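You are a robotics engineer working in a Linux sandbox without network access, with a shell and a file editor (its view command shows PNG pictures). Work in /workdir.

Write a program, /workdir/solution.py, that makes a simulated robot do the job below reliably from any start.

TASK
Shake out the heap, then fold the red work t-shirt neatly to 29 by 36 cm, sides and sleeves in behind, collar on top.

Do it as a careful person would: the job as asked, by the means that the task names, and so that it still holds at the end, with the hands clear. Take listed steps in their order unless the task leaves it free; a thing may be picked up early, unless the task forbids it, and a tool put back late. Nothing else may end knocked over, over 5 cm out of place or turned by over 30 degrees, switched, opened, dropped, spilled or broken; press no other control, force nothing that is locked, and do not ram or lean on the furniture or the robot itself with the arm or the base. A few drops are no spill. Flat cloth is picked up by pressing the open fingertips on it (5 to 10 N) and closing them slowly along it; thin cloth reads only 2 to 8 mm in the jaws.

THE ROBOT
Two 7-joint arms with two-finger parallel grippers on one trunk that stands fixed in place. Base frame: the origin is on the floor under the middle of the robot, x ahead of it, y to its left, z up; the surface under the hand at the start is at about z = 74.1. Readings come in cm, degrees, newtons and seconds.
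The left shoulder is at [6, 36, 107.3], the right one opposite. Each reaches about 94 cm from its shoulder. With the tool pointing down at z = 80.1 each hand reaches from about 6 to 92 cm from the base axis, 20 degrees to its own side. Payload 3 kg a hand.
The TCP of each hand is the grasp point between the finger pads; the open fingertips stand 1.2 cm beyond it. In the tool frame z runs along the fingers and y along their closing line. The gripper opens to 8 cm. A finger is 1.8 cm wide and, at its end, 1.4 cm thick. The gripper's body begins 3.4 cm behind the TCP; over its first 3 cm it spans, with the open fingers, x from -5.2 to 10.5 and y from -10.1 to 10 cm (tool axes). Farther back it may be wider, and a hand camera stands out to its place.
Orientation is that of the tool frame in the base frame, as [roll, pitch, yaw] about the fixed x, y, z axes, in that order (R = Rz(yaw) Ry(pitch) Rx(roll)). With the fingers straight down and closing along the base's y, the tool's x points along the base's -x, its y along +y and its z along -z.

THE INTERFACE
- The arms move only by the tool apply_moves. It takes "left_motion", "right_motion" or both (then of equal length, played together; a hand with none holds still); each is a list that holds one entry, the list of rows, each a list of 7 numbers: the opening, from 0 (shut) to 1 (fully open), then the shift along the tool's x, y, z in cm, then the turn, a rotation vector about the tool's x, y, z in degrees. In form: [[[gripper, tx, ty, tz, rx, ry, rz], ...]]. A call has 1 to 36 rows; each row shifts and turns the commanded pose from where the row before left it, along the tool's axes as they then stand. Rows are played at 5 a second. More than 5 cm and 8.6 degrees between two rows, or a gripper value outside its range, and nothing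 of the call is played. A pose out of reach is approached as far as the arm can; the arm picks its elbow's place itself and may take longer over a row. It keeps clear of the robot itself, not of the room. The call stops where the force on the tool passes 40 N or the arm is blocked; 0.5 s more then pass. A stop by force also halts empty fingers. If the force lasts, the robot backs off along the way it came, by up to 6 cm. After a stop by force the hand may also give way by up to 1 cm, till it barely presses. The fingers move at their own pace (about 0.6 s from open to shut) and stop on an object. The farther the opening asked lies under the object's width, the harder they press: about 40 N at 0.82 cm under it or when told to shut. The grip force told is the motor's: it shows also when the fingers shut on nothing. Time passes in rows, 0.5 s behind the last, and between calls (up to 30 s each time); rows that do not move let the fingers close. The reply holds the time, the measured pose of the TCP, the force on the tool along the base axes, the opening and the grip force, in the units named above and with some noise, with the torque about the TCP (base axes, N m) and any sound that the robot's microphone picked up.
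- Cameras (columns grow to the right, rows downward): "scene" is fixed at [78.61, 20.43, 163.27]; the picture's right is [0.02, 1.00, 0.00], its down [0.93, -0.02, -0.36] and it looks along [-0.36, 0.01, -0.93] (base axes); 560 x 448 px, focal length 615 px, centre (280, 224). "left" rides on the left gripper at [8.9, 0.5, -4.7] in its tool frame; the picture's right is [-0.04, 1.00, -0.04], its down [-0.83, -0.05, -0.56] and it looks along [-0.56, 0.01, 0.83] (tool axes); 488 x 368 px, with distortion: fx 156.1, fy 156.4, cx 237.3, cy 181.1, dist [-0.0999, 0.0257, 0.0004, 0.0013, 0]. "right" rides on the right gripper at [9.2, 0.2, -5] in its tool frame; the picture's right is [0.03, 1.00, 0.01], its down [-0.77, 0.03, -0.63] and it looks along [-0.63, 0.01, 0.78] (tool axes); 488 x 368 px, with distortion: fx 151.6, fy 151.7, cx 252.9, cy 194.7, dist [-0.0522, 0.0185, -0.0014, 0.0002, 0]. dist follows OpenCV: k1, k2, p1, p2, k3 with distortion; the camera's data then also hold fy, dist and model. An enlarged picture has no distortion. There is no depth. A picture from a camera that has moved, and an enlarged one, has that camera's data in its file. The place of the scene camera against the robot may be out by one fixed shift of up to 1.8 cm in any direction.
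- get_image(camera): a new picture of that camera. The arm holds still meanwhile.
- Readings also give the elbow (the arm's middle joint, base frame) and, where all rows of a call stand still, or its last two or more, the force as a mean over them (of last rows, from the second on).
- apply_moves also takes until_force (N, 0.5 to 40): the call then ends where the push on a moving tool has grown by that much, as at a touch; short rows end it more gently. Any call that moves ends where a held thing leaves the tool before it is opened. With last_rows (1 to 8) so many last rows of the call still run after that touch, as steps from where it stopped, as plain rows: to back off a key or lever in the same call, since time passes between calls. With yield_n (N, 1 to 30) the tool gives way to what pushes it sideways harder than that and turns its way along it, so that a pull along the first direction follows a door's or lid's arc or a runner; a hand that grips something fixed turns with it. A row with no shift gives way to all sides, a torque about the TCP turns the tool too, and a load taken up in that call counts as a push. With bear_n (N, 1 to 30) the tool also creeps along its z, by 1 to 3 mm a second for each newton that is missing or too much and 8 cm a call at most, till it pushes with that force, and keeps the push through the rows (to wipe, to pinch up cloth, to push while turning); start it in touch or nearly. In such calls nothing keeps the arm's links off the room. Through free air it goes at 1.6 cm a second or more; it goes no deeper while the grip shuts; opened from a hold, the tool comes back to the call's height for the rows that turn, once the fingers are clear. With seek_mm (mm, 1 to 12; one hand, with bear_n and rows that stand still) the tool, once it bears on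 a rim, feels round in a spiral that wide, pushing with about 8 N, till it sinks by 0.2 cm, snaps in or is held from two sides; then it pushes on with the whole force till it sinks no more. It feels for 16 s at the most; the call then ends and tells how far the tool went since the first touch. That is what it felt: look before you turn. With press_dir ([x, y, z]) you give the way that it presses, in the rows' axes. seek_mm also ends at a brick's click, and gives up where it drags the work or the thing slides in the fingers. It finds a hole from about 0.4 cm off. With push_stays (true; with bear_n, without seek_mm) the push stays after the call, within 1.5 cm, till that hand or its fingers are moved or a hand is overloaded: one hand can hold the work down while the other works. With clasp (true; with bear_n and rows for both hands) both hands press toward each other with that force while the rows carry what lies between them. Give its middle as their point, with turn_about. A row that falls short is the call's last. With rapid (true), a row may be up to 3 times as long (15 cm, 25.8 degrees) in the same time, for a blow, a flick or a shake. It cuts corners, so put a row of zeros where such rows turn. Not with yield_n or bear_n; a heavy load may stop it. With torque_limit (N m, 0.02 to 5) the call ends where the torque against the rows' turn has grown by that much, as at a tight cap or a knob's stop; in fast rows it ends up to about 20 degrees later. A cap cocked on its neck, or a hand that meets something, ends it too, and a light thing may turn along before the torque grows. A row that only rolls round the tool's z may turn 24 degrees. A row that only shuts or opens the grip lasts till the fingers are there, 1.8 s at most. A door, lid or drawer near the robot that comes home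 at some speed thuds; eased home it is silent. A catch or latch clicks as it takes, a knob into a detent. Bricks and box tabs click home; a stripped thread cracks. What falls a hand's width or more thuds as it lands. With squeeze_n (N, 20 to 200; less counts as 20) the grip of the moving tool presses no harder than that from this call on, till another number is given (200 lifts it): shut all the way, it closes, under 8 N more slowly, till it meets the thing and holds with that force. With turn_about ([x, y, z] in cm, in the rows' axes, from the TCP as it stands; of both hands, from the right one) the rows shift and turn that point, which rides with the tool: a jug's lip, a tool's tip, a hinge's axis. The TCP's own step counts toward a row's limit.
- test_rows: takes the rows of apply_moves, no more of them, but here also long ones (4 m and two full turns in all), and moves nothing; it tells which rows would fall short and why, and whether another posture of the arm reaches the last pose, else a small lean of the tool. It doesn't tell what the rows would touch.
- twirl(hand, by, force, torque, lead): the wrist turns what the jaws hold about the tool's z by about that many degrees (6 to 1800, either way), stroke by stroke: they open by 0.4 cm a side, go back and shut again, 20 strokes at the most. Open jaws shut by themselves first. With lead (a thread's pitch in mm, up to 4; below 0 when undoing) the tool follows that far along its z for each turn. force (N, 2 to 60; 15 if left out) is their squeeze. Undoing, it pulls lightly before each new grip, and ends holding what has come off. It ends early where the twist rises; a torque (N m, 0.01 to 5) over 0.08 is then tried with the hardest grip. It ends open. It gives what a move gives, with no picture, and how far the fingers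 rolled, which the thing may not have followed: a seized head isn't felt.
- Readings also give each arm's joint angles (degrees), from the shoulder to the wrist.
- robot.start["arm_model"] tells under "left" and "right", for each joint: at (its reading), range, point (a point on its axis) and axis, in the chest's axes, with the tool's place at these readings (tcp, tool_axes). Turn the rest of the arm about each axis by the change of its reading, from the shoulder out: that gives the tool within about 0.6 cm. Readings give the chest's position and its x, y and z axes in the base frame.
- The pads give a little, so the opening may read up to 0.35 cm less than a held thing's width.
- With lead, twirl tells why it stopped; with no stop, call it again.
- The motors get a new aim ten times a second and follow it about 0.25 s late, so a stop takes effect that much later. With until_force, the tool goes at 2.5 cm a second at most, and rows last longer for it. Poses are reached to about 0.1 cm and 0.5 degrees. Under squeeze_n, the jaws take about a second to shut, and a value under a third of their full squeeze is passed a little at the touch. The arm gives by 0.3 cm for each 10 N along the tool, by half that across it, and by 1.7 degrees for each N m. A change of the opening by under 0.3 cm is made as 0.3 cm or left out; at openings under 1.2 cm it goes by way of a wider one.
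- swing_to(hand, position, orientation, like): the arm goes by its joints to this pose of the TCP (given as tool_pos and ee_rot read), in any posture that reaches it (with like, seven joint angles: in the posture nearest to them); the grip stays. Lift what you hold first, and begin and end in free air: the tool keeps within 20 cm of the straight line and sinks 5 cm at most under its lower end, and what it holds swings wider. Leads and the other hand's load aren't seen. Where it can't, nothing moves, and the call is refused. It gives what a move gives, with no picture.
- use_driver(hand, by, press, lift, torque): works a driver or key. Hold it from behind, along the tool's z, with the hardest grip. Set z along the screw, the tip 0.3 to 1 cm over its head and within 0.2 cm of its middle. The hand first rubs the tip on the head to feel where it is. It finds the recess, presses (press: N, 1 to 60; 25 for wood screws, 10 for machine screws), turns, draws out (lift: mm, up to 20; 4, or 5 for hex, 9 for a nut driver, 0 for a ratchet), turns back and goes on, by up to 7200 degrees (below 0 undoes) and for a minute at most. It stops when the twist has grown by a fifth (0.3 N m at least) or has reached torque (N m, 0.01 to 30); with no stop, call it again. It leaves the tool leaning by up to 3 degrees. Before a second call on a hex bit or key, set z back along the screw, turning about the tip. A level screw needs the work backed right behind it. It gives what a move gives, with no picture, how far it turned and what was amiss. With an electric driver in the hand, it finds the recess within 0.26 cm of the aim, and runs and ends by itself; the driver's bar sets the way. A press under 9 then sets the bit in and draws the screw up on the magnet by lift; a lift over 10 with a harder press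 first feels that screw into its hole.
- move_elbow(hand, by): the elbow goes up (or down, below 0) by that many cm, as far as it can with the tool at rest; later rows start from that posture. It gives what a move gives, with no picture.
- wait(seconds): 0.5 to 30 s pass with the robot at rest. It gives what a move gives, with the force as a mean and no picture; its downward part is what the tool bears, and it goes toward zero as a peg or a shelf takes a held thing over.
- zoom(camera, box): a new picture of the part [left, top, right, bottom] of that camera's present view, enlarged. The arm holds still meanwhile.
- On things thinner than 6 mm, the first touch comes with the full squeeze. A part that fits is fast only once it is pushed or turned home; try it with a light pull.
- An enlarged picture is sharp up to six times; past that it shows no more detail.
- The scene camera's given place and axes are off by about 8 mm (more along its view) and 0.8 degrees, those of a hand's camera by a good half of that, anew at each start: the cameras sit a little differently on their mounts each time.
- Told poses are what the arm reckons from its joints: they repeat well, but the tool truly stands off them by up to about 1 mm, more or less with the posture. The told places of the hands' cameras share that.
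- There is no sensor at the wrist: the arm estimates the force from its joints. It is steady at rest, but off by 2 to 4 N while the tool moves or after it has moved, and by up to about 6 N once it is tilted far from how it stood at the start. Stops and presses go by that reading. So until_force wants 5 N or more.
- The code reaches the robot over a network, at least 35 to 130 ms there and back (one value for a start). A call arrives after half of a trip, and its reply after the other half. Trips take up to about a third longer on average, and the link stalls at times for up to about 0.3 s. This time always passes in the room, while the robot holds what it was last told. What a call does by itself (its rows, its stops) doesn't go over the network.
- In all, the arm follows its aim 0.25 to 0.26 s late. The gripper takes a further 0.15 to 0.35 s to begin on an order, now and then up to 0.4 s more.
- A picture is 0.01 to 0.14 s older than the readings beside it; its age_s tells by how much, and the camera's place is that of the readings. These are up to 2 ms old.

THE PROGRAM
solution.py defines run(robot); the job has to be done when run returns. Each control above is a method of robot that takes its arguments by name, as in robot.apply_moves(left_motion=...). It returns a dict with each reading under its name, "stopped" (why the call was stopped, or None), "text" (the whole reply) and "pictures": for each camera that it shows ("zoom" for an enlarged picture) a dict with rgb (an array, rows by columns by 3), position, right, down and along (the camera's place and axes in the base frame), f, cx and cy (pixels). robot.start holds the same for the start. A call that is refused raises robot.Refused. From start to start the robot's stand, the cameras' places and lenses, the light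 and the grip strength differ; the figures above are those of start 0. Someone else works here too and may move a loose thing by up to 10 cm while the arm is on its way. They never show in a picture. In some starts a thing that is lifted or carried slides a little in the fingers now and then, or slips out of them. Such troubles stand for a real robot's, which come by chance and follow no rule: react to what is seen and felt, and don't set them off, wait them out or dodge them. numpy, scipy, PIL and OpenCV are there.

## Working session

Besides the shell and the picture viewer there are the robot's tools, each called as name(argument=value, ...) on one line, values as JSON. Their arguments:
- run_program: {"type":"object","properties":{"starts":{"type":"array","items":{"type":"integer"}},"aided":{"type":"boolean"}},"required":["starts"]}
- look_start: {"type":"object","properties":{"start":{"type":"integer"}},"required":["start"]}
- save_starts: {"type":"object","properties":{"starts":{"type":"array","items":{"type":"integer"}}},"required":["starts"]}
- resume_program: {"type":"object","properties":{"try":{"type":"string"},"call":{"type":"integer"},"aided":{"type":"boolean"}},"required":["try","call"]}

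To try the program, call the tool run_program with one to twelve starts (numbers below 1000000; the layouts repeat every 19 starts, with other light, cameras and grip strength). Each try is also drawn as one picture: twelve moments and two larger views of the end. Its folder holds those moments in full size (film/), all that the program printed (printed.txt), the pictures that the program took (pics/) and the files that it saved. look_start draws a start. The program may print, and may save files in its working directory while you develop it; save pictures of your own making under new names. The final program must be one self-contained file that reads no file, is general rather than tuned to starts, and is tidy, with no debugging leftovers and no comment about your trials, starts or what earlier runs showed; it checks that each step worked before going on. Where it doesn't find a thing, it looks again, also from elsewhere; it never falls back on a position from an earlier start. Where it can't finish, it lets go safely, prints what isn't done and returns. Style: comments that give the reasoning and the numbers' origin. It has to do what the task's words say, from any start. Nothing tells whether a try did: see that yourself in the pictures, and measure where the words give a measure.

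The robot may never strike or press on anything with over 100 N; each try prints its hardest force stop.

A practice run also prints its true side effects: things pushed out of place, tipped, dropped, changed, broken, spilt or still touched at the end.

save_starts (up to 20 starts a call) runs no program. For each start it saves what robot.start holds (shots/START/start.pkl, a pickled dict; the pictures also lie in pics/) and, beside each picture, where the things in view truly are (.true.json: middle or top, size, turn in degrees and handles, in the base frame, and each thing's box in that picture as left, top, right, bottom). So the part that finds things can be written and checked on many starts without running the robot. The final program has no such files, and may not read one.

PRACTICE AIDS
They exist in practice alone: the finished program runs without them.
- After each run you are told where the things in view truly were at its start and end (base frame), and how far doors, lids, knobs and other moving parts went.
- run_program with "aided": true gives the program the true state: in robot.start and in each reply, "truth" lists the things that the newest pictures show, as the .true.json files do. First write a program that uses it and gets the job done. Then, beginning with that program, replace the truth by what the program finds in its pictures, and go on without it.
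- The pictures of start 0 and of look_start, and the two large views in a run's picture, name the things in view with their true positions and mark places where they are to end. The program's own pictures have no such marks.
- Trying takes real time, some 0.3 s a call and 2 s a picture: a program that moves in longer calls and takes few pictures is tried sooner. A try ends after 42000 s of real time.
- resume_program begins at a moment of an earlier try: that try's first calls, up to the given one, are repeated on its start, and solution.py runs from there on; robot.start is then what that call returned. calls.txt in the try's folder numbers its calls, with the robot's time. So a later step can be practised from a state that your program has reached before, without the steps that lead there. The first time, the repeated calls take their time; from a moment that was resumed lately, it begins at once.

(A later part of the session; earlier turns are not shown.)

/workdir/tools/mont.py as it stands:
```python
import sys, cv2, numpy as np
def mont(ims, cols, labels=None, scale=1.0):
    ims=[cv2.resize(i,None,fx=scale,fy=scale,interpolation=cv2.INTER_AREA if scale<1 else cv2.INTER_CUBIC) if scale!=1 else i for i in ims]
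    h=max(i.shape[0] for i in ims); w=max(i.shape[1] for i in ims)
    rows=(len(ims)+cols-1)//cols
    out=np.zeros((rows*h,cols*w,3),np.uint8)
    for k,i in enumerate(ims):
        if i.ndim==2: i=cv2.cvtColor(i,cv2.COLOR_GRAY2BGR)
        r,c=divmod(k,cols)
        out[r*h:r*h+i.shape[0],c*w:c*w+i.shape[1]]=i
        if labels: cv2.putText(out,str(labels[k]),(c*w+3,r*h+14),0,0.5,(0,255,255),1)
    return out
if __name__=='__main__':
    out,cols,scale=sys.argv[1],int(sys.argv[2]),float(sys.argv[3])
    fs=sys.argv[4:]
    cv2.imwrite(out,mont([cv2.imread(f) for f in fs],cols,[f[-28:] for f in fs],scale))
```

run_program(starts=[4,9,10,11,16,17], aided=true)

```text
start 4: the program ran to its end; ended at 16 s after 11 calls; force stops 0; side effects: none; picture: runs/003_start4/film.png
truly, at the start (base frame, cm): red work t-shirt middle [61.9, 14.3, 78.0], its own corners (two of the hem, then the upper outer ends) [[63.7, 6.4, 74.2], [65.6, 17.3, 74.2], [70.2, 7.1, 74.2], [56.6, 10.0, 74.1]], the middle of its top edge [70.7, 26.9, 74.4], 14% lying open
truly, at the end (base frame, cm): red work t-shirt middle [61.9, 14.3, 78.0], its own corners (two of the hem, then the upper outer ends) [[63.7, 6.4, 74.2], [65.6, 17.3, 74.2], [70.2, 7.1, 74.2], [56.6, 10.0, 74.1]], the middle of its top edge [70.7, 26.9, 74.4], 14% lying open
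.0, 1.0, 8.3] gap 8.0 q [-20.8, 29.8, -8.6, 135.1, 15.8, 15.9, -43.7]
      r [37.95, -35.01, 110.01] [179.9, 0.0, -180.0] F [1.0, 0.6, 0.0] gap 8.0 q [7.0, -43.6, -4.5, 153.2, -3.2, 70.4, 4.8]
      T {'centre': [61.9, 14.3, 78.0], 'corners': [[50.0, 10.9, 77.8], [73.4, 4.1, 74.2], [76.0, 21.5, 74.2], [64.6, 27.7, 75.6]], 'top_z': 86.1, 'own_corners': [[63.7, 6.4, 74.2], [65.6, 17.3, 74.2], [70.2, 7.1, 74.2], [56.6, 10.0, 74.1]], 'lies_open': 0.14, 'neck': [70.7, 26.9, 74.4]}
t: 11.5
left_tool_pos: [47.96, 62.21, 75.26]
left_ee_rot: [180.0, 0.0, 179.8]
left_ft_force: [-2.0, 1.0, 8.3]
left_mean force: [-1.68, 0.99, 6.68]
left_ft_torque: [-0.52, -0.04, 0.07]
left_finger_gap: 8.0
left_finger_force: 0.1
left_joint angles: [-20.8, 29.8, -8.6, 135.1, 15.8, 15.9, -43.7]
left_elbow: [26.81, 45.29, 130.7]
right_tool_pos: [37.95, -35.01, 110.01]
right_ee_rot: [179.9, 0.0, -180.0]
right_ft_force: [1.0, 0.6, 0.0]
right_mean force: [1.01, 0.59, -0.06]
right_ft_torque: [-0.13, 0.09, 0.01]
right_finger_gap: 8.0
right_finger_force: 0.1
right_joint angles: [7.0, -43.6, -4.5, 153.2, -3.2, 70.4, 4.8]
right_elbow: [-9.61, -38.61, 135.89]
left joints allow a turn about the tool's z of: [220.0, -200.0]
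chest position: [-0.01, -0.01, 107.29]
chest axes: [[1.0, 0.0, 0.0002], [0.0, 1.0, 0.0002], [-0.0002, -0.0002, 1.0]]
[9] go t=13.4 real=9 stop=None pics=[]
      l [48.03, 61.89, 99.57] [179.9, -0.1, 179.9] F [-2.3, -0.5, -0.3] gap 8.0 q [-13.5, -3.8, -18.0, 134.7, -1.8, 48.9, -30.4]
      r [37.95, -35.0, 110.01] [179.9, 0.0, -180.0] F [1.3, 0.9, 1.0] gap 8.0 q [7.0, -43.6, -4.5, 153.2, -3.2, 70.4, 4.8]
      T {'centre': [61.9, 14.3, 78.0], 'corners': [[50.0, 10.9, 77.8], [73.4, 4.1, 74.2], [76.0, 21.5, 74.2], [64.6, 27.7, 75.6]], 'top_z': 86.1, 'own_corners': [[63.7, 6.4, 74.2], [65.6, 17.3, 74.2], [70.2, 7.1, 74.2], [56.6, 10.0, 74.1]], 'lies_open': 0.14, 'neck': [70.7, 26.9, 74.4]}
[10] swing t=16.0 real=10 stop=None pics=[]
      l [54.03, 24.95, 138.01] [179.8, 0.0, -179.9] F [-1.9, 0.2, -0.2] gap 8.0 q [7.0, -3.5, 5.7, 76.0, 0.2, 107.5, 12.8]
      r [37.96, -34.99, 110.01] [179.9, 0.0, -180.0] F [1.3, 0.9, 1.2] gap 8.0 q [7.0, -43.6, -4.5, 153.2, -3.2, 70.4, 4.8]
      T {'centre': [61.9, 14.3, 78.0], 'corners': [[50.0, 10.9, 77.8], [73.4, 4.1, 74.2], [76.0, 21.5, 74.2], [64.6, 27.7, 75.6]], 'top_z': 86.1, 'own_corners': [[63.7, 6.4, 74.2], [65.6, 17.3, 74.2], [70.2, 7.1, 74.2], [56.6, 10.0, 74.1]], 'lies_open': 0.14, 'neck': [70.7, 26.9, 74.4]}
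WALL 1799049325.0854423

start 9: the program ran to its end; ended at 16 s after 11 calls; force stops 0; side effects: none; picture: runs/003_start9/film.png
truly, at the start (base frame, cm): red work t-shirt middle [67.9, 16.6, 79.2], its own corners (two of the hem, then the upper outer ends) [[68.8, 25.9, 75.1], [69.5, 15.2, 74.9], [57.0, 26.8, 76.0], [75.0, 22.3, 74.9]], the middle of its top edge [62.8, 6.4, 75.2], 12% lying open
truly, at the end (base frame, cm): red work t-shirt middle [67.9, 16.6, 79.2], its own corners (two of the hem, then the upper outer ends) [[68.8, 25.9, 75.1], [69.5, 15.2, 74.9], [57.0, 26.8, 76.0], [75.0, 22.3, 74.9]], the middle of its top edge [62.8, 6.4, 75.2], 12% lying open
0 q [-17.7, 29.0, -11.3, 134.9, 18.6, 17.4, -45.7]
      r [37.97, -34.94, 110.04] [-180.0, 0.0, 180.0] F [-0.3, 0.3, 0.4] gap 8.0 q [18.3, -44.7, -14.0, 152.9, -10.3, 71.3, 11.7]
      T {'centre': [67.9, 16.6, 79.2], 'corners': [[54.8, 25.7, 75.5], [58.9, 7.2, 75.8], [74.1, 9.0, 80.9], [76.5, 24.2, 75.1]], 'top_z': 89.2, 'own_corners': [[68.8, 25.9, 75.1], [69.5, 15.2, 74.9], [57.0, 26.8, 76.0], [75.0, 22.3, 74.9]], 'lies_open': 0.12, 'neck': [62.8, 6.4, 75.2]}
t: 11.4
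left_tool_pos: [48.15, 62.27, 75.99]
left_ee_rot: [-180.0, 0.0, 179.7]
left_ft_force: [-2.0, 0.1, 9.2]
left_mean force: [-1.51, 0.73, 6.78]
left_ft_torque: [-0.4, 0.12, 0.21]
left_finger_gap: 8.0
left_finger_force: 0.0
left_joint angles: [-17.7, 29.0, -11.3, 134.9, 18.6, 17.4, -45.7]
left_elbow: [26.8, 44.41, 131.01]
right_tool_pos: [37.97, -34.94, 110.04]
right_ee_rot: [-180.0, 0.0, 180.0]
right_ft_force: [-0.3, 0.3, 0.4]
right_mean force: [-0.25, 0.22, 0.31]
right_ft_torque: [-0.05, 0.1, -0.14]
right_finger_gap: 8.0
right_finger_force: 0.0
right_joint angles: [18.3, -44.7, -14.0, 152.9, -10.3, 71.3, 11.7]
right_elbow: [-9.09, -43.1, 135.39]
left joints allow a turn about the tool's z of: [220.0, -200.0]
chest position: [-0.02, -0.02, 107.29]
chest axes: [[1.0, 0.0, 0.0002], [0.0, 1.0, 0.0002], [-0.0002, -0.0002, 1.0]]
[9] go t=13.3 real=9 stop=None pics=[]
      l [47.98, 61.84, 99.65] [179.6, 0.4, -179.7] F [-0.5, 1.3, -0.7] gap 8.0 q [-9.8, -4.4, -21.6, 135.3, -2.4, 48.3, -29.5]
      r [38.02, -34.89, 110.03] [-180.0, 0.0, 180.0] F [-1.2, 0.8, 0.3] gap 8.0 q [18.3, -44.7, -14.0, 152.9, -10.3, 71.3, 11.7]
      T {'centre': [67.9, 16.6, 79.2], 'corners': [[54.8, 25.7, 75.5], [58.9, 7.2, 75.8], [74.1, 9.0, 80.9], [76.5, 24.2, 75.1]], 'top_z': 89.2, 'own_corners': [[68.8, 25.9, 75.1], [69.5, 15.2, 74.9], [57.0, 26.8, 76.0], [75.0, 22.3, 74.9]], 'lies_open': 0.12, 'neck': [62.8, 6.4, 75.2]}
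[10] swing t=15.9 real=11 stop=None pics=[]
      l [53.94, 24.98, 138.04] [-180.0, 0.1, -179.9] F [-0.8, 0.2, -0.3] gap 8.0 q [10.2, -3.7, 2.6, 76.3, 0.2, 107.3, 13.0]
      r [37.99, -34.92, 110.04] [-180.0, 0.0, 180.0] F [-1.5, 0.2, 0.4] gap 8.0 q [18.3, -44.7, -14.0, 152.9, -10.3, 71.3, 11.7]
      T {'centre': [67.9, 16.6, 79.2], 'corners': [[54.8, 25.7, 75.5], [58.9, 7.2, 75.8], [74.1, 9.0, 80.9], [76.5, 24.2, 75.1]], 'top_z': 89.2, 'own_corners': [[68.8, 25.9, 75.1], [69.5, 15.2, 74.9], [57.0, 26.8, 76.0], [75.0, 22.3, 74.9]], 'lies_open': 0.12, 'neck': [62.8, 6.4, 75.2]}
WALL 1799049298.769129

start 10: the program ran to its end; ended at 16 s after 11 calls; force stops 0; side effects: none; picture: runs/003_start10/film.png
truly, at the start (base frame, cm): red work t-shirt middle [52.4, 36.6, 77.5], its own corners (two of the hem, then the upper outer ends) [[46.0, 41.0, 74.0], [51.5, 30.6, 74.8], [41.0, 39.4, 74.9], [61.8, 49.8, 73.7]], the middle of its top edge [57.1, 29.7, 73.9], 15% lying open
truly, at the end (base frame, cm): red work t-shirt middle [52.4, 36.6, 77.5], its own corners (two of the hem, then the upper outer ends) [[46.0, 41.0, 74.0], [51.5, 30.6, 74.8], [41.0, 39.4, 74.9], [61.8, 49.8, 73.7]], the middle of its top edge [57.1, 29.7, 73.9], 15% lying open
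2, 135.2, 6.7, 14.8, -36.6]
      r [38.04, -34.97, 110.01] [179.9, 0.0, -180.0] F [-0.9, -0.8, 0.3] gap 7.99 q [24.2, -45.8, -19.0, 152.7, -14.1, 72.1, 15.1]
      T {'centre': [52.4, 36.6, 77.5], 'corners': [[39.1, 37.7, 74.4], [50.8, 24.9, 78.7], [67.5, 40.7, 74.6], [61.4, 52.4, 74.1]], 'top_z': 90.3, 'own_corners': [[46.0, 41.0, 74.0], [51.5, 30.6, 74.8], [41.0, 39.4, 74.9], [61.8, 49.8, 73.7]], 'lies_open': 0.15, 'neck': [57.1, 29.7, 73.9]}
t: 12.3
left_tool_pos: [48.1, 62.07, 74.82]
left_ee_rot: [-180.0, 0.1, -179.9]
left_ft_force: [-4.0, -0.7, 7.3]
left_mean force: [-3.85, -0.61, 6.68]
left_ft_torque: [0.04, -0.08, -0.01]
left_finger_gap: 7.99
left_finger_force: 0.1
left_joint angles: [-27.5, 30.1, -3.2, 135.2, 6.7, 14.8, -36.6]
left_elbow: [26.18, 47.01, 130.5]
right_tool_pos: [38.04, -34.97, 110.01]
right_ee_rot: [179.9, 0.0, -180.0]
right_ft_force: [-0.9, -0.8, 0.3]
right_mean force: [-0.99, -0.81, 0.33]
right_ft_torque: [0.01, -0.04, -0.14]
right_finger_gap: 7.99
right_finger_force: 0.1
right_joint angles: [24.2, -45.8, -19.0, 152.7, -14.1, 72.1, 15.1]
right_elbow: [-8.58, -45.51, 134.91]
left joints allow a turn about the tool's z of: [220.0, -190.0]
chest position: [-0.02, -0.01, 107.31]
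chest axes: [[1.0, 0.0, 0.0002], [0.0, 1.0, 0.0002], [-0.0002, -0.0002, 1.0]]
[9] go t=14.0 real=10 stop=None pics=[]
      l [48.02, 62.03, 99.7] [-180.0, 0.2, -179.9] F [0.5, 1.6, 0.2] gap 7.99 q [-24.2, -3.8, -7.5, 134.8, -0.5, 48.8, -31.3]
      r [38.07, -34.94, 110.01] [179.9, 0.0, -180.0] F [-0.4, -0.5, 0.2] gap 7.99 q [24.2, -45.8, -19.0, 152.7, -14.1, 72.1, 15.1]
      T {'centre': [52.4, 36.6, 77.5], 'corners': [[39.1, 37.7, 74.4], [50.8, 24.9, 78.7], [67.5, 40.7, 74.6], [61.4, 52.4, 74.1]], 'top_z': 90.3, 'own_corners': [[46.0, 41.0, 74.0], [51.5, 30.6, 74.8], [41.0, 39.4, 74.9], [61.8, 49.8, 73.7]], 'lies_open': 0.15, 'neck': [57.1, 29.7, 73.9]}
[10] swing t=16.4 real=11 stop=None pics=[]
      l [53.9, 24.97, 138.02] [179.9, 0.2, -179.9] F [-0.1, 2.4, -0.4] gap 7.99 q [12.6, -3.8, 0.4, 76.5, -0.2, 107.2, 13.1]
      r [38.05, -34.95, 110.02] [179.9, 0.0, -180.0] F [-0.4, 0.1, 0.9] gap 7.99 q [24.2, -45.8, -19.0, 152.7, -14.1, 72.1, 15.1]
      T {'centre': [52.4, 36.6, 77.5], 'corners': [[39.1, 37.7, 74.4], [50.8, 24.9, 78.7], [67.5, 40.7, 74.6], [61.4, 52.4, 74.1]], 'top_z': 90.3, 'own_corners': [[46.0, 41.0, 74.0], [51.5, 30.6, 74.8], [41.0, 39.4, 74.9], [61.8, 49.8, 73.7]], 'lies_open': 0.15, 'neck': [57.1, 29.7, 73.9]}
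WALL 1799049292.5147371

start 11: the program ran to its end; ended at 16 s after 11 calls; force stops 0; side effects: none; picture: runs/003_start11/film.png
truly, at the start (base frame, cm): red work t-shirt middle [66.0, 22.7, 78.3], its own corners (two of the hem, then the upper outer ends) [[66.3, 32.0, 74.3], [67.7, 21.4, 74.1], [54.5, 32.0, 75.1], [72.7, 28.8, 74.0]], the middle of its top edge [61.7, 12.1, 74.4], 12% lying open
truly, at the end (base frame, cm): red work t-shirt middle [66.0, 22.7, 78.3], its own corners (two of the hem, then the upper outer ends) [[66.3, 32.0, 74.3], [67.7, 21.4, 74.1], [54.5, 32.0, 75.1], [72.7, 28.8, 74.0]], the middle of its top edge [61.7, 12.1, 74.4], 12% lying open
] gap 7.98 q [-23.1, 29.6, -6.8, 135.3, 11.9, 15.8, -40.7]
      r [38.0, -35.0, 109.92] [179.9, 0.0, 179.9] F [0.7, 1.8, 0.4] gap 8.01 q [14.0, -44.1, -10.5, 153.1, -7.6, 70.6, 9.0]
      T {'centre': [66.0, 22.7, 78.3], 'corners': [[52.4, 30.8, 74.7], [57.7, 12.6, 75.0], [72.8, 15.5, 80.1], [74.1, 30.8, 74.2]], 'top_z': 88.4, 'own_corners': [[66.3, 32.0, 74.3], [67.7, 21.4, 74.1], [54.5, 32.0, 75.1], [72.7, 28.8, 74.0]], 'lies_open': 0.12, 'neck': [61.7, 12.1, 74.4]}
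t: 11.6
left_tool_pos: [47.92, 62.07, 75.17]
left_ee_rot: [-180.0, -0.3, 179.8]
left_ft_force: [-0.8, 1.4, 7.0]
left_mean force: [-0.8, 1.01, 6.45]
left_ft_torque: [-0.12, -0.01, -0.04]
left_finger_gap: 7.98
left_finger_force: 0.1
left_joint angles: [-23.1, 29.6, -6.8, 135.3, 11.9, 15.8, -40.7]
left_elbow: [26.51, 45.77, 130.69]
right_tool_pos: [38.0, -35.0, 109.92]
right_ee_rot: [179.9, 0.0, 179.9]
right_ft_force: [0.7, 1.8, 0.4]
right_mean force: [0.7, 1.78, 0.42]
right_ft_torque: [-0.17, -0.04, -0.11]
right_finger_gap: 8.01
right_finger_force: 0.1
right_joint angles: [14.0, -44.1, -10.5, 153.1, -7.6, 70.6, 9.0]
right_elbow: [-9.31, -41.39, 135.61]
left joints allow a turn about the tool's z of: [220.0, -200.0]
chest position: [-0.0, -0.02, 107.3]
chest axes: [[1.0, 0.0, 0.0001], [0.0, 1.0, 0.0001], [-0.0001, -0.0001, 1.0]]
[9] go t=13.4 real=9 stop=None pics=[]
      l [47.84, 61.97, 99.81] [179.7, 0.3, -179.8] F [-2.1, 0.0, 1.3] gap 8.01 q [-17.7, -4.4, -14.0, 135.3, -1.6, 48.5, -30.4]
      r [38.0, -34.97, 109.92] [179.9, 0.0, 179.9] F [0.6, 2.3, 0.1] gap 8.01 q [14.0, -44.1, -10.5, 153.1, -7.6, 70.6, 9.0]
      T {'centre': [66.0, 22.7, 78.3], 'corners': [[52.4, 30.8, 74.7], [57.7, 12.6, 75.0], [72.8, 15.5, 80.1], [74.1, 30.8, 74.2]], 'top_z': 88.4, 'own_corners': [[66.3, 32.0, 74.3], [67.7, 21.4, 74.1], [54.5, 32.0, 75.1], [72.7, 28.8, 74.0]], 'lies_open': 0.12, 'neck': [61.7, 12.1, 74.4]}
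[10] swing t=15.8 real=11 stop=None pics=[]
      l [54.0, 25.0, 138.01] [179.9, 0.0, -179.9] F [0.0, 1.5, 1.7] gap 8.01 q [3.0, -3.7, 9.3, 76.2, 0.5, 107.4, 12.6]
      r [37.99, -35.0, 109.91] [179.9, 0.0, 179.9] F [-0.1, 1.8, 0.5] gap 8.01 q [13.9, -44.1, -10.4, 153.2, -7.6, 70.6, 9.0]
      T {'centre': [66.0, 22.7, 78.3], 'corners': [[52.4, 30.8, 74.7], [57.7, 12.6, 75.0], [72.8, 15.5, 80.1], [74.1, 30.8, 74.2]], 'top_z': 88.4, 'own_corners': [[66.3, 32.0, 74.3], [67.7, 21.4, 74.1], [54.5, 32.0, 75.1], [72.7, 28.8, 74.0]], 'lies_open': 0.12, 'neck': [61.7, 12.1, 74.4]}
WALL 1799049299.5253465

start 16: the program ran to its end; ended at 17 s after 11 calls; force stops 0; side effects: none; picture: runs/003_start16/film.png
truly, at the start (base frame, cm): red work t-shirt middle [58.3, 38.4, 78.5], its own corners (two of the hem, then the upper outer ends) [[56.0, 47.5, 74.4], [60.3, 37.7, 74.3], [44.6, 44.3, 75.3], [63.0, 46.2, 74.2]], the middle of its top edge [57.0, 27.1, 74.5], 12% lying open
truly, at the end (base frame, cm): red work t-shirt middle [58.3, 38.4, 78.5], its own corners (two of the hem, then the upper outer ends) [[56.0, 47.5, 74.4], [60.3, 37.7, 74.3], [44.6, 44.3, 75.3], [63.0, 46.2, 74.2]], the middle of its top edge [57.0, 27.1, 74.5], 12% lying open
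7] gap 7.98 q [-30.1, 29.1, -1.3, 135.8, 2.6, 15.1, -33.8]
      r [38.04, -35.0, 110.06] [-180.0, 0.0, -180.0] F [0.8, -1.1, 2.6] gap 8.0 q [11.2, -43.7, -8.1, 153.0, -5.9, 70.5, 7.3]
      T {'centre': [58.3, 38.4, 78.5], 'corners': [[42.9, 42.5, 74.8], [53.0, 26.5, 75.1], [66.8, 33.4, 80.2], [63.8, 48.4, 74.4]], 'top_z': 88.5, 'own_corners': [[56.0, 47.5, 74.4], [60.3, 37.7, 74.3], [44.6, 44.3, 75.3], [63.0, 46.2, 74.2]], 'lies_open': 0.12, 'neck': [57.0, 27.1, 74.5]}
t: 12.6
left_tool_pos: [47.92, 61.96, 75.24]
left_ee_rot: [-179.9, 0.0, -180.0]
left_ft_force: [-1.4, -0.9, 6.7]
left_mean force: [-1.2, -0.6, 6.66]
left_ft_torque: [0.04, 0.07, 0.31]
left_finger_gap: 7.98
left_finger_force: 0.1
left_joint angles: [-30.1, 29.1, -1.3, 135.8, 2.6, 15.1, -33.8]
left_elbow: [25.49, 47.49, 130.91]
right_tool_pos: [38.04, -35.0, 110.06]
right_ee_rot: [-180.0, 0.0, -180.0]
right_ft_force: [0.8, -1.1, 2.6]
right_mean force: [0.71, -1.11, 2.56]
right_ft_torque: [0.19, 0.09, 0.17]
right_finger_gap: 8.0
right_finger_force: 0.0
right_joint angles: [11.2, -43.7, -8.1, 153.0, -5.9, 70.5, 7.3]
right_elbow: [-9.41, -40.2, 135.81]
left joints allow a turn about the tool's z of: [220.0, -190.0]
chest position: [0.01, -0.0, 107.29]
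chest axes: [[1.0, 0.0, 0.0002], [0.0, 1.0, 0.0002], [-0.0002, -0.0002, 1.0]]
[9] go t=14.4 real=10 stop=None pics=[]
      l [47.9, 61.91, 99.73] [-179.8, 0.1, 179.9] F [2.0, 0.3, -1.7] gap 8.0 q [-28.7, -4.0, -3.1, 134.9, 0.0, 49.0, -31.8]
      r [38.07, -34.97, 110.06] [-180.0, 0.0, -180.0] F [-0.1, -1.3, 2.0] gap 8.0 q [11.2, -43.7, -8.1, 153.0, -5.9, 70.5, 7.3]
      T {'centre': [58.3, 38.4, 78.5], 'corners': [[42.9, 42.5, 74.8], [53.0, 26.5, 75.1], [66.8, 33.4, 80.2], [63.8, 48.4, 74.4]], 'top_z': 88.5, 'own_corners': [[56.0, 47.5, 74.4], [60.3, 37.7, 74.3], [44.6, 44.3, 75.3], [63.0, 46.2, 74.2]], 'lies_open': 0.12, 'neck': [57.0, 27.1, 74.5]}
[10] swing t=16.9 real=11 stop=None pics=[]
      l [53.95, 24.94, 138.01] [179.9, 0.0, 180.0] F [1.5, 0.8, -1.2] gap 8.0 q [5.6, -3.7, 7.0, 76.2, 0.3, 107.4, 12.7]
      r [38.06, -34.98, 110.05] [-180.0, 0.0, -180.0] F [0.6, 0.3, 2.3] gap 8.0 q [11.2, -43.7, -8.1, 153.0, -5.9, 70.5, 7.3]
      T {'centre': [58.3, 38.4, 78.5], 'corners': [[42.9, 42.5, 74.8], [53.0, 26.5, 75.1], [66.8, 33.4, 80.2], [63.8, 48.4, 74.4]], 'top_z': 88.5, 'own_corners': [[56.0, 47.5, 74.4], [60.3, 37.7, 74.3], [44.6, 44.3, 75.3], [63.0, 46.2, 74.2]], 'lies_open': 0.12, 'neck': [57.0, 27.1, 74.5]}
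WALL 1799049301.3166058

start 17: the program ran to its end; ended at 15 s after 11 calls; force stops 0; side effects: none; picture: runs/003_start17/film.png
truly, at the start (base frame, cm): red work t-shirt middle [63.7, 19.2, 78.4], its own corners (two of the hem, then the upper outer ends) [[61.0, 8.2, 74.9], [59.6, 19.2, 74.6], [74.8, 12.7, 75.8], [54.1, 12.0, 74.6]], the middle of its top edge [65.9, 30.0, 74.8], 13% lying open
truly, at the end (base frame, cm): red work t-shirt middle [63.7, 19.2, 78.4], its own corners (two of the hem, then the upper outer ends) [[61.0, 8.2, 74.9], [59.6, 19.2, 74.6], [74.8, 12.7, 75.8], [54.1, 12.0, 74.6]], the middle of its top edge [65.9, 30.0, 74.8], 13% lying open
.8] gap 7.98 q [-19.6, 29.1, -9.7, 135.4, 16.5, 16.6, -43.9]
      r [37.97, -34.95, 109.96] [-180.0, 0.0, -179.9] F [2.7, -0.6, 0.5] gap 8.0 q [7.1, -43.6, -4.5, 153.2, -3.3, 70.3, 4.9]
      T {'centre': [63.7, 19.2, 78.4], 'corners': [[52.8, 24.2, 77.9], [52.7, 10.1, 74.8], [74.8, 12.7, 75.8], [74.2, 27.9, 78.6]], 'top_z': 88.1, 'own_corners': [[61.0, 8.2, 74.9], [59.6, 19.2, 74.6], [74.8, 12.7, 75.8], [54.1, 12.0, 74.6]], 'lies_open': 0.13, 'neck': [65.9, 30.0, 74.8]}
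t: 10.8
left_tool_pos: [47.99, 62.12, 75.7]
left_ee_rot: [-180.0, -0.1, 179.9]
left_ft_force: [-0.3, -0.2, 4.8]
left_mean force: [-1.84, -1.01, 5.9]
left_ft_torque: [-0.2, -0.12, 0.02]
left_finger_gap: 7.98
left_finger_force: 0.1
left_joint angles: [-19.6, 29.1, -9.7, 135.4, 16.5, 16.6, -43.9]
left_elbow: [26.71, 44.81, 131.0]
right_tool_pos: [37.97, -34.95, 109.96]
right_ee_rot: [-180.0, 0.0, -179.9]
right_ft_force: [2.7, -0.6, 0.5]
right_mean force: [2.48, -0.46, 0.38]
right_ft_torque: [0.12, 0.35, -0.03]
right_finger_gap: 8.0
right_finger_force: 0.0
right_joint angles: [7.1, -43.6, -4.5, 153.2, -3.3, 70.3, 4.9]
right_elbow: [-9.59, -38.6, 135.9]
left joints allow a turn about the tool's z of: [220.0, -200.0]
chest position: [-0.01, -0.01, 107.29]
chest axes: [[1.0, 0.0, 0.0001], [0.0, 1.0, 0.0001], [-0.0001, -0.0001, 1.0]]
[9] go t=12.6 real=9 stop=None pics=[]
      l [47.89, 61.91, 99.81] [179.9, 0.0, -180.0] F [-0.9, 0.6, 0.0] gap 8.0 q [-12.7, -4.3, -18.9, 135.0, -2.0, 49.0, -30.2]
      r [38.0, -34.92, 109.96] [-179.9, 0.0, -179.9] F [1.3, 0.4, 0.3] gap 8.0 q [7.1, -43.6, -4.5, 153.2, -3.3, 70.3, 4.9]
      T {'centre': [63.7, 19.2, 78.4], 'corners': [[52.8, 24.2, 77.9], [52.7, 10.1, 74.8], [74.8, 12.7, 75.8], [74.2, 27.9, 78.6]], 'top_z': 88.1, 'own_corners': [[61.0, 8.2, 74.9], [59.6, 19.2, 74.6], [74.8, 12.7, 75.8], [54.1, 12.0, 74.6]], 'lies_open': 0.13, 'neck': [65.9, 30.0, 74.8]}
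[10] swing t=15.0 real=10 stop=None pics=[]
      l [53.99, 24.96, 138.02] [179.9, 0.1, -179.9] F [-0.7, 0.5, 0.6] gap 8.0 q [7.7, -3.6, 5.0, 76.1, 0.2, 107.4, 12.8]
      r [37.98, -34.95, 109.96] [-179.9, 0.0, -179.9] F [1.2, 0.6, 0.0] gap 8.0 q [7.1, -43.6, -4.5, 153.2, -3.3, 70.3, 4.9]
      T {'centre': [63.7, 19.2, 78.4], 'corners': [[52.8, 24.2, 77.9], [52.7, 10.1, 74.8], [74.8, 12.7, 75.8], [74.2, 27.9, 78.6]], 'top_z': 88.1, 'own_corners': [[61.0, 8.2, 74.9], [59.6, 19.2, 74.6], [74.8, 12.7, 75.8], [54.1, 12.0, 74.6]], 'lies_open': 0.13, 'neck': [65.9, 30.0, 74.8]}
WALL 1799049298.2551417
```

```bash
cd /workdir; grep WALL runs/*/printed.txt; d=$(ls -d runs/*start4); grep -v "^      [rT]" $d/printed.txt | grep -v "^right\|^chest" | cut -c1-900; python3 tools/mont.py view/a.png 4 0.8 $d/pics/00[1-9]*.png runs/*start10/pics/00[1-9]*.png runs/*start11/pics/00[1-9]*.png
```

```text
runs/003_start10/printed.txt:WALL 1799049281.4200933
runs/003_start10/printed.txt:WALL 1799049292.5147371
runs/003_start11/printed.txt:WALL 1799049288.8711672
runs/003_start11/printed.txt:WALL 1799049299.5253465
runs/003_start16/printed.txt:WALL 1799049290.2291396
runs/003_start16/printed.txt:WALL 1799049301.3166058
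runs/003_start17/printed.txt:WALL 1799049287.958787
runs/003_start17/printed.txt:WALL 1799049298.2551417
runs/003_start4/printed.txt:WALL 1799049314.8193126
runs/003_start4/printed.txt:WALL 1799049325.0854423
runs/003_start9/printed.txt:WALL 1799049287.9176438
runs/003_start9/printed.txt:WALL 1799049298.769129
[0] start t=0.0 real=0 stop=None pics=['scene', 'right', 'left']
      l [40.41, 31.9, 102.2] [180.0, 0.0, 180.0] F [0.0, 0.0, 0.0] gap 8.0 q [1.5, -33.1, 5.4, 158.2, 3.6, 54.9, 3.9]
WALL 1799049314.8193126
[1] go t=2.4 real=1 stop=None pics=[]
      l [53.99, 24.98, 138.07] [-179.8, -2.8, -179.9] F [-1.0, 0.6, -1.0] gap 8.0 q [2.8, -1.1, 9.6, 72.4, 1.0, 111.3, 12.8]
[2] pic left t=2.4 real=2 stop=None pics=['left']
      l [53.99, 24.98, 138.07] [-179.8, -2.8, -179.9] F [-1.0, 0.6, -1.0] gap 8.0 q [2.8, -1.1, 9.6, 72.4, 1.0, 111.3, 12.8]
[3] pic scene t=2.4 real=2 stop=None pics=['scene']
      l [53.99, 24.98, 138.07] [-179.8, -2.8, -179.9] F [-1.0, 0.6, -1.0] gap 8.0 q [2.8, -1.1, 9.6, 72.4, 1.0, 111.3, 12.8]
[4] zoom t=2.4 real=2 stop=None pics=['zoom']
      l [53.99, 24.98, 138.07] [-179.8, -2.8, -179.9] F [-1.0, 0.6, -1.0] gap 8.0 q [2.8, -1.1, 9.6, 72.4, 1.0, 111.3, 12.8]
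{'position': array([ 45.62,  25.48, 142.96]), 'right': array([-0.1207,  0.9927, -0.003 ]), 'down': array([0.859 , 0.1058, 0.501 ]), 'along': array([ 0.4977,  0.0579, -0.8654]), 'f': 258.2, 'cx': 220.2, 'cy': 281.6, 'age_s': 0.031, 'rgb': (372, 488, 3)}
[5] zoom t=2.4 real=3 stop=None pics=['zoom']
      l [53.99, 24.98, 138.07] [-179.8, -2.8, -179.9] F [-1.0, 0.6, -1.0] gap 8.0 q [2.8, -1.1, 9.6, 72.4, 1.0, 111.3, 12.8]
{'position': array([ 45.69,  25.51, 142.97]), 'right': array([-0.1218,  0.9926, -0.0034]), 'down': array([0.8588, 0.1071, 0.5009]), 'along': array([ 0.4976,  0.058 , -0.8655]), 'f': 399.9, 'cx': 236.1, 'cy': 301.8, 'age_s': 0.034, 'rgb': (372, 488, 3)}
{'stopped': None, 'text': 'left hand would fall short: row 5 (row 5: the arm is stretched; short by 4.7 cm and 8.0 degrees; no clear posture reaches the last pose from here)', 'left hand would fall short': 'row 5 (row 5: the arm is stretched; short by 4.7 cm and 8.0 degrees; no clear posture reaches the last pose from here)', 'truth': [{'name': 'red work t-shirt', 'centre': [61.9, 14.3, 78.0], 'corners': [[50.0, 10.9, 77.8], [73.4, 4.1, 74.2], [76.0, 21.5, 74.2], [64.6, 27.7, 75.6]], 'top_z': 86.1, 'own_corners': [[63.7, 6.4, 74.2], [65.6, 17.3, 74.2], [70.2, 7.1, 74.2], [56.6, 10.0, 74.1]], 'lies_open': 0.14, 'neck': [70.7, 26.9, 74.4]}]}
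[6] go t=6.8 real=5 stop=None pics=[]
      l [47.82, 62.26, 78.16] [179.9, -0.1, 179.9] F [-2.5, 1.4, 0.7] gap 8.0 q [-18.7, 25.0, -11.2, 136.8, 14.0, 19.1, -42.3]
[7] go t=9.9 real=7 stop=stopped in row 13 (left hand): the force on the tool changed by as much as was asked; the commanded pose now lies on the row's line, as far along as the tool got pics=[]
      l [47.96, 62.2, 75.26] [180.0, -0.1, 179.8] F [-0.5, 0.4, -0.7] gap 8.0 q [-20.6, 29.7, -8.8, 135.2, 15.7, 16.0, -43.5]
t: 9.9
left_tool_pos: [47.96, 62.2, 75.26]
left_ee_rot: [180.0, -0.1, 179.8]
left_ft_force: [-0.5, 0.4, -0.7]
left_ft_torque: [-0.36, -0.07, 0.11]
left_finger_gap: 8.0
left_finger_force: 0.1
left_joint angles: [-20.6, 29.7, -8.8, 135.2, 15.7, 16.0, -43.5]
left_elbow: [26.89, 45.2, 130.7]
left joints allow a turn about the tool's z of: [220.0, -200.0]
stopped in row 13 (left hand): the force on the tool changed by as much as was asked; the commanded pose now lies on the row's line, as far along as the tool got
[8] go t=11.5 real=8 stop=None pics=[]
      l [47.96, 62.21, 75.26] [180.0, 0.0, 179.8] F [-2.0, 1.0, 8.3] gap 8.0 q [-20.8, 29.8, -8.6, 135.1, 15.8, 15.9, -43.7]
t: 11.5
left_tool_pos: [47.96, 62.21, 75.26]
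left_ee_rot: [180.0, 0.0, 179.8]
left_ft_force: [-2.0, 1.0, 8.3]
left_mean force: [-1.68, 0.99, 6.68]
left_ft_torque: [-0.52, -0.04, 0.07]
left_finger_gap: 8.0
left_finger_force: 0.1
left_joint angles: [-20.8, 29.8, -8.6, 135.1, 15.8, 15.9, -43.7]
left_elbow: [26.81, 45.29, 130.7]
left joints allow a turn about the tool's z of: [220.0, -200.0]
[9] go t=13.4 real=9 stop=None pics=[]
      l [48.03, 61.89, 99.57] [179.9, -0.1, 179.9] F [-2.3, -0.5, -0.3] gap 8.0 q [-13.5, -3.8, -18.0, 134.7, -1.8, 48.9, -30.4]
[10] swing t=16.0 real=10 stop=None pics=[]
      l [54.03, 24.95, 138.01] [179.8, 0.0, -179.9] F [-1.9, 0.2, -0.2] gap 8.0 q [7.0, -3.5, 5.7, 76.0, 0.2, 107.5, 12.8]
WALL 1799049325.0854423
```

```bash
cd /workdir; ls; ls runs; cat runs/003_start4/pics/00[3-5]*.json; ls runs/003_start4/pics
```

```text
exp
pics
runs
shots
solution.py
start0
tools
view
002_start0
003_start10
003_start11
003_start16
003_start17
003_start4
003_start9
{"position": [37.77, 17.05, 166.63], "right": [-0.5368, -0.8437, 0.0], "down": [-0.7926, 0.5043, -0.3427], "along": [0.2891, -0.1839, -0.9395], "f": 615.4, "cx": 280.0, "cy": 224.0, "age_s": 0.033}{"position": [45.62, 25.48, 142.96], "right": [-0.1207, 0.9927, -0.003], "down": [0.859, 0.1058, 0.501], "along": [0.4977, 0.0579, -0.8654], "f": 258.2, "cx": 220.2, "cy": 281.6, "age_s": 0.031}{"position": [45.69, 25.51, 142.97], "right": [-0.1218, 0.9926, -0.0034], "down": [0.8588, 0.1071, 0.5009], "along": [0.4976, 0.058, -0.8655], "f": 399.9, "cx": 236.1, "cy": 301.8, "age_s": 0.034}000_left.json
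000_left.png
000_right.json
000_right.png
000_scene.json
000_scene.png
002_left.json
002_left.png
003_scene.json
003_scene.png
004_zoom.json
004_zoom.png
005_zoom.json
005_zoom.png
```

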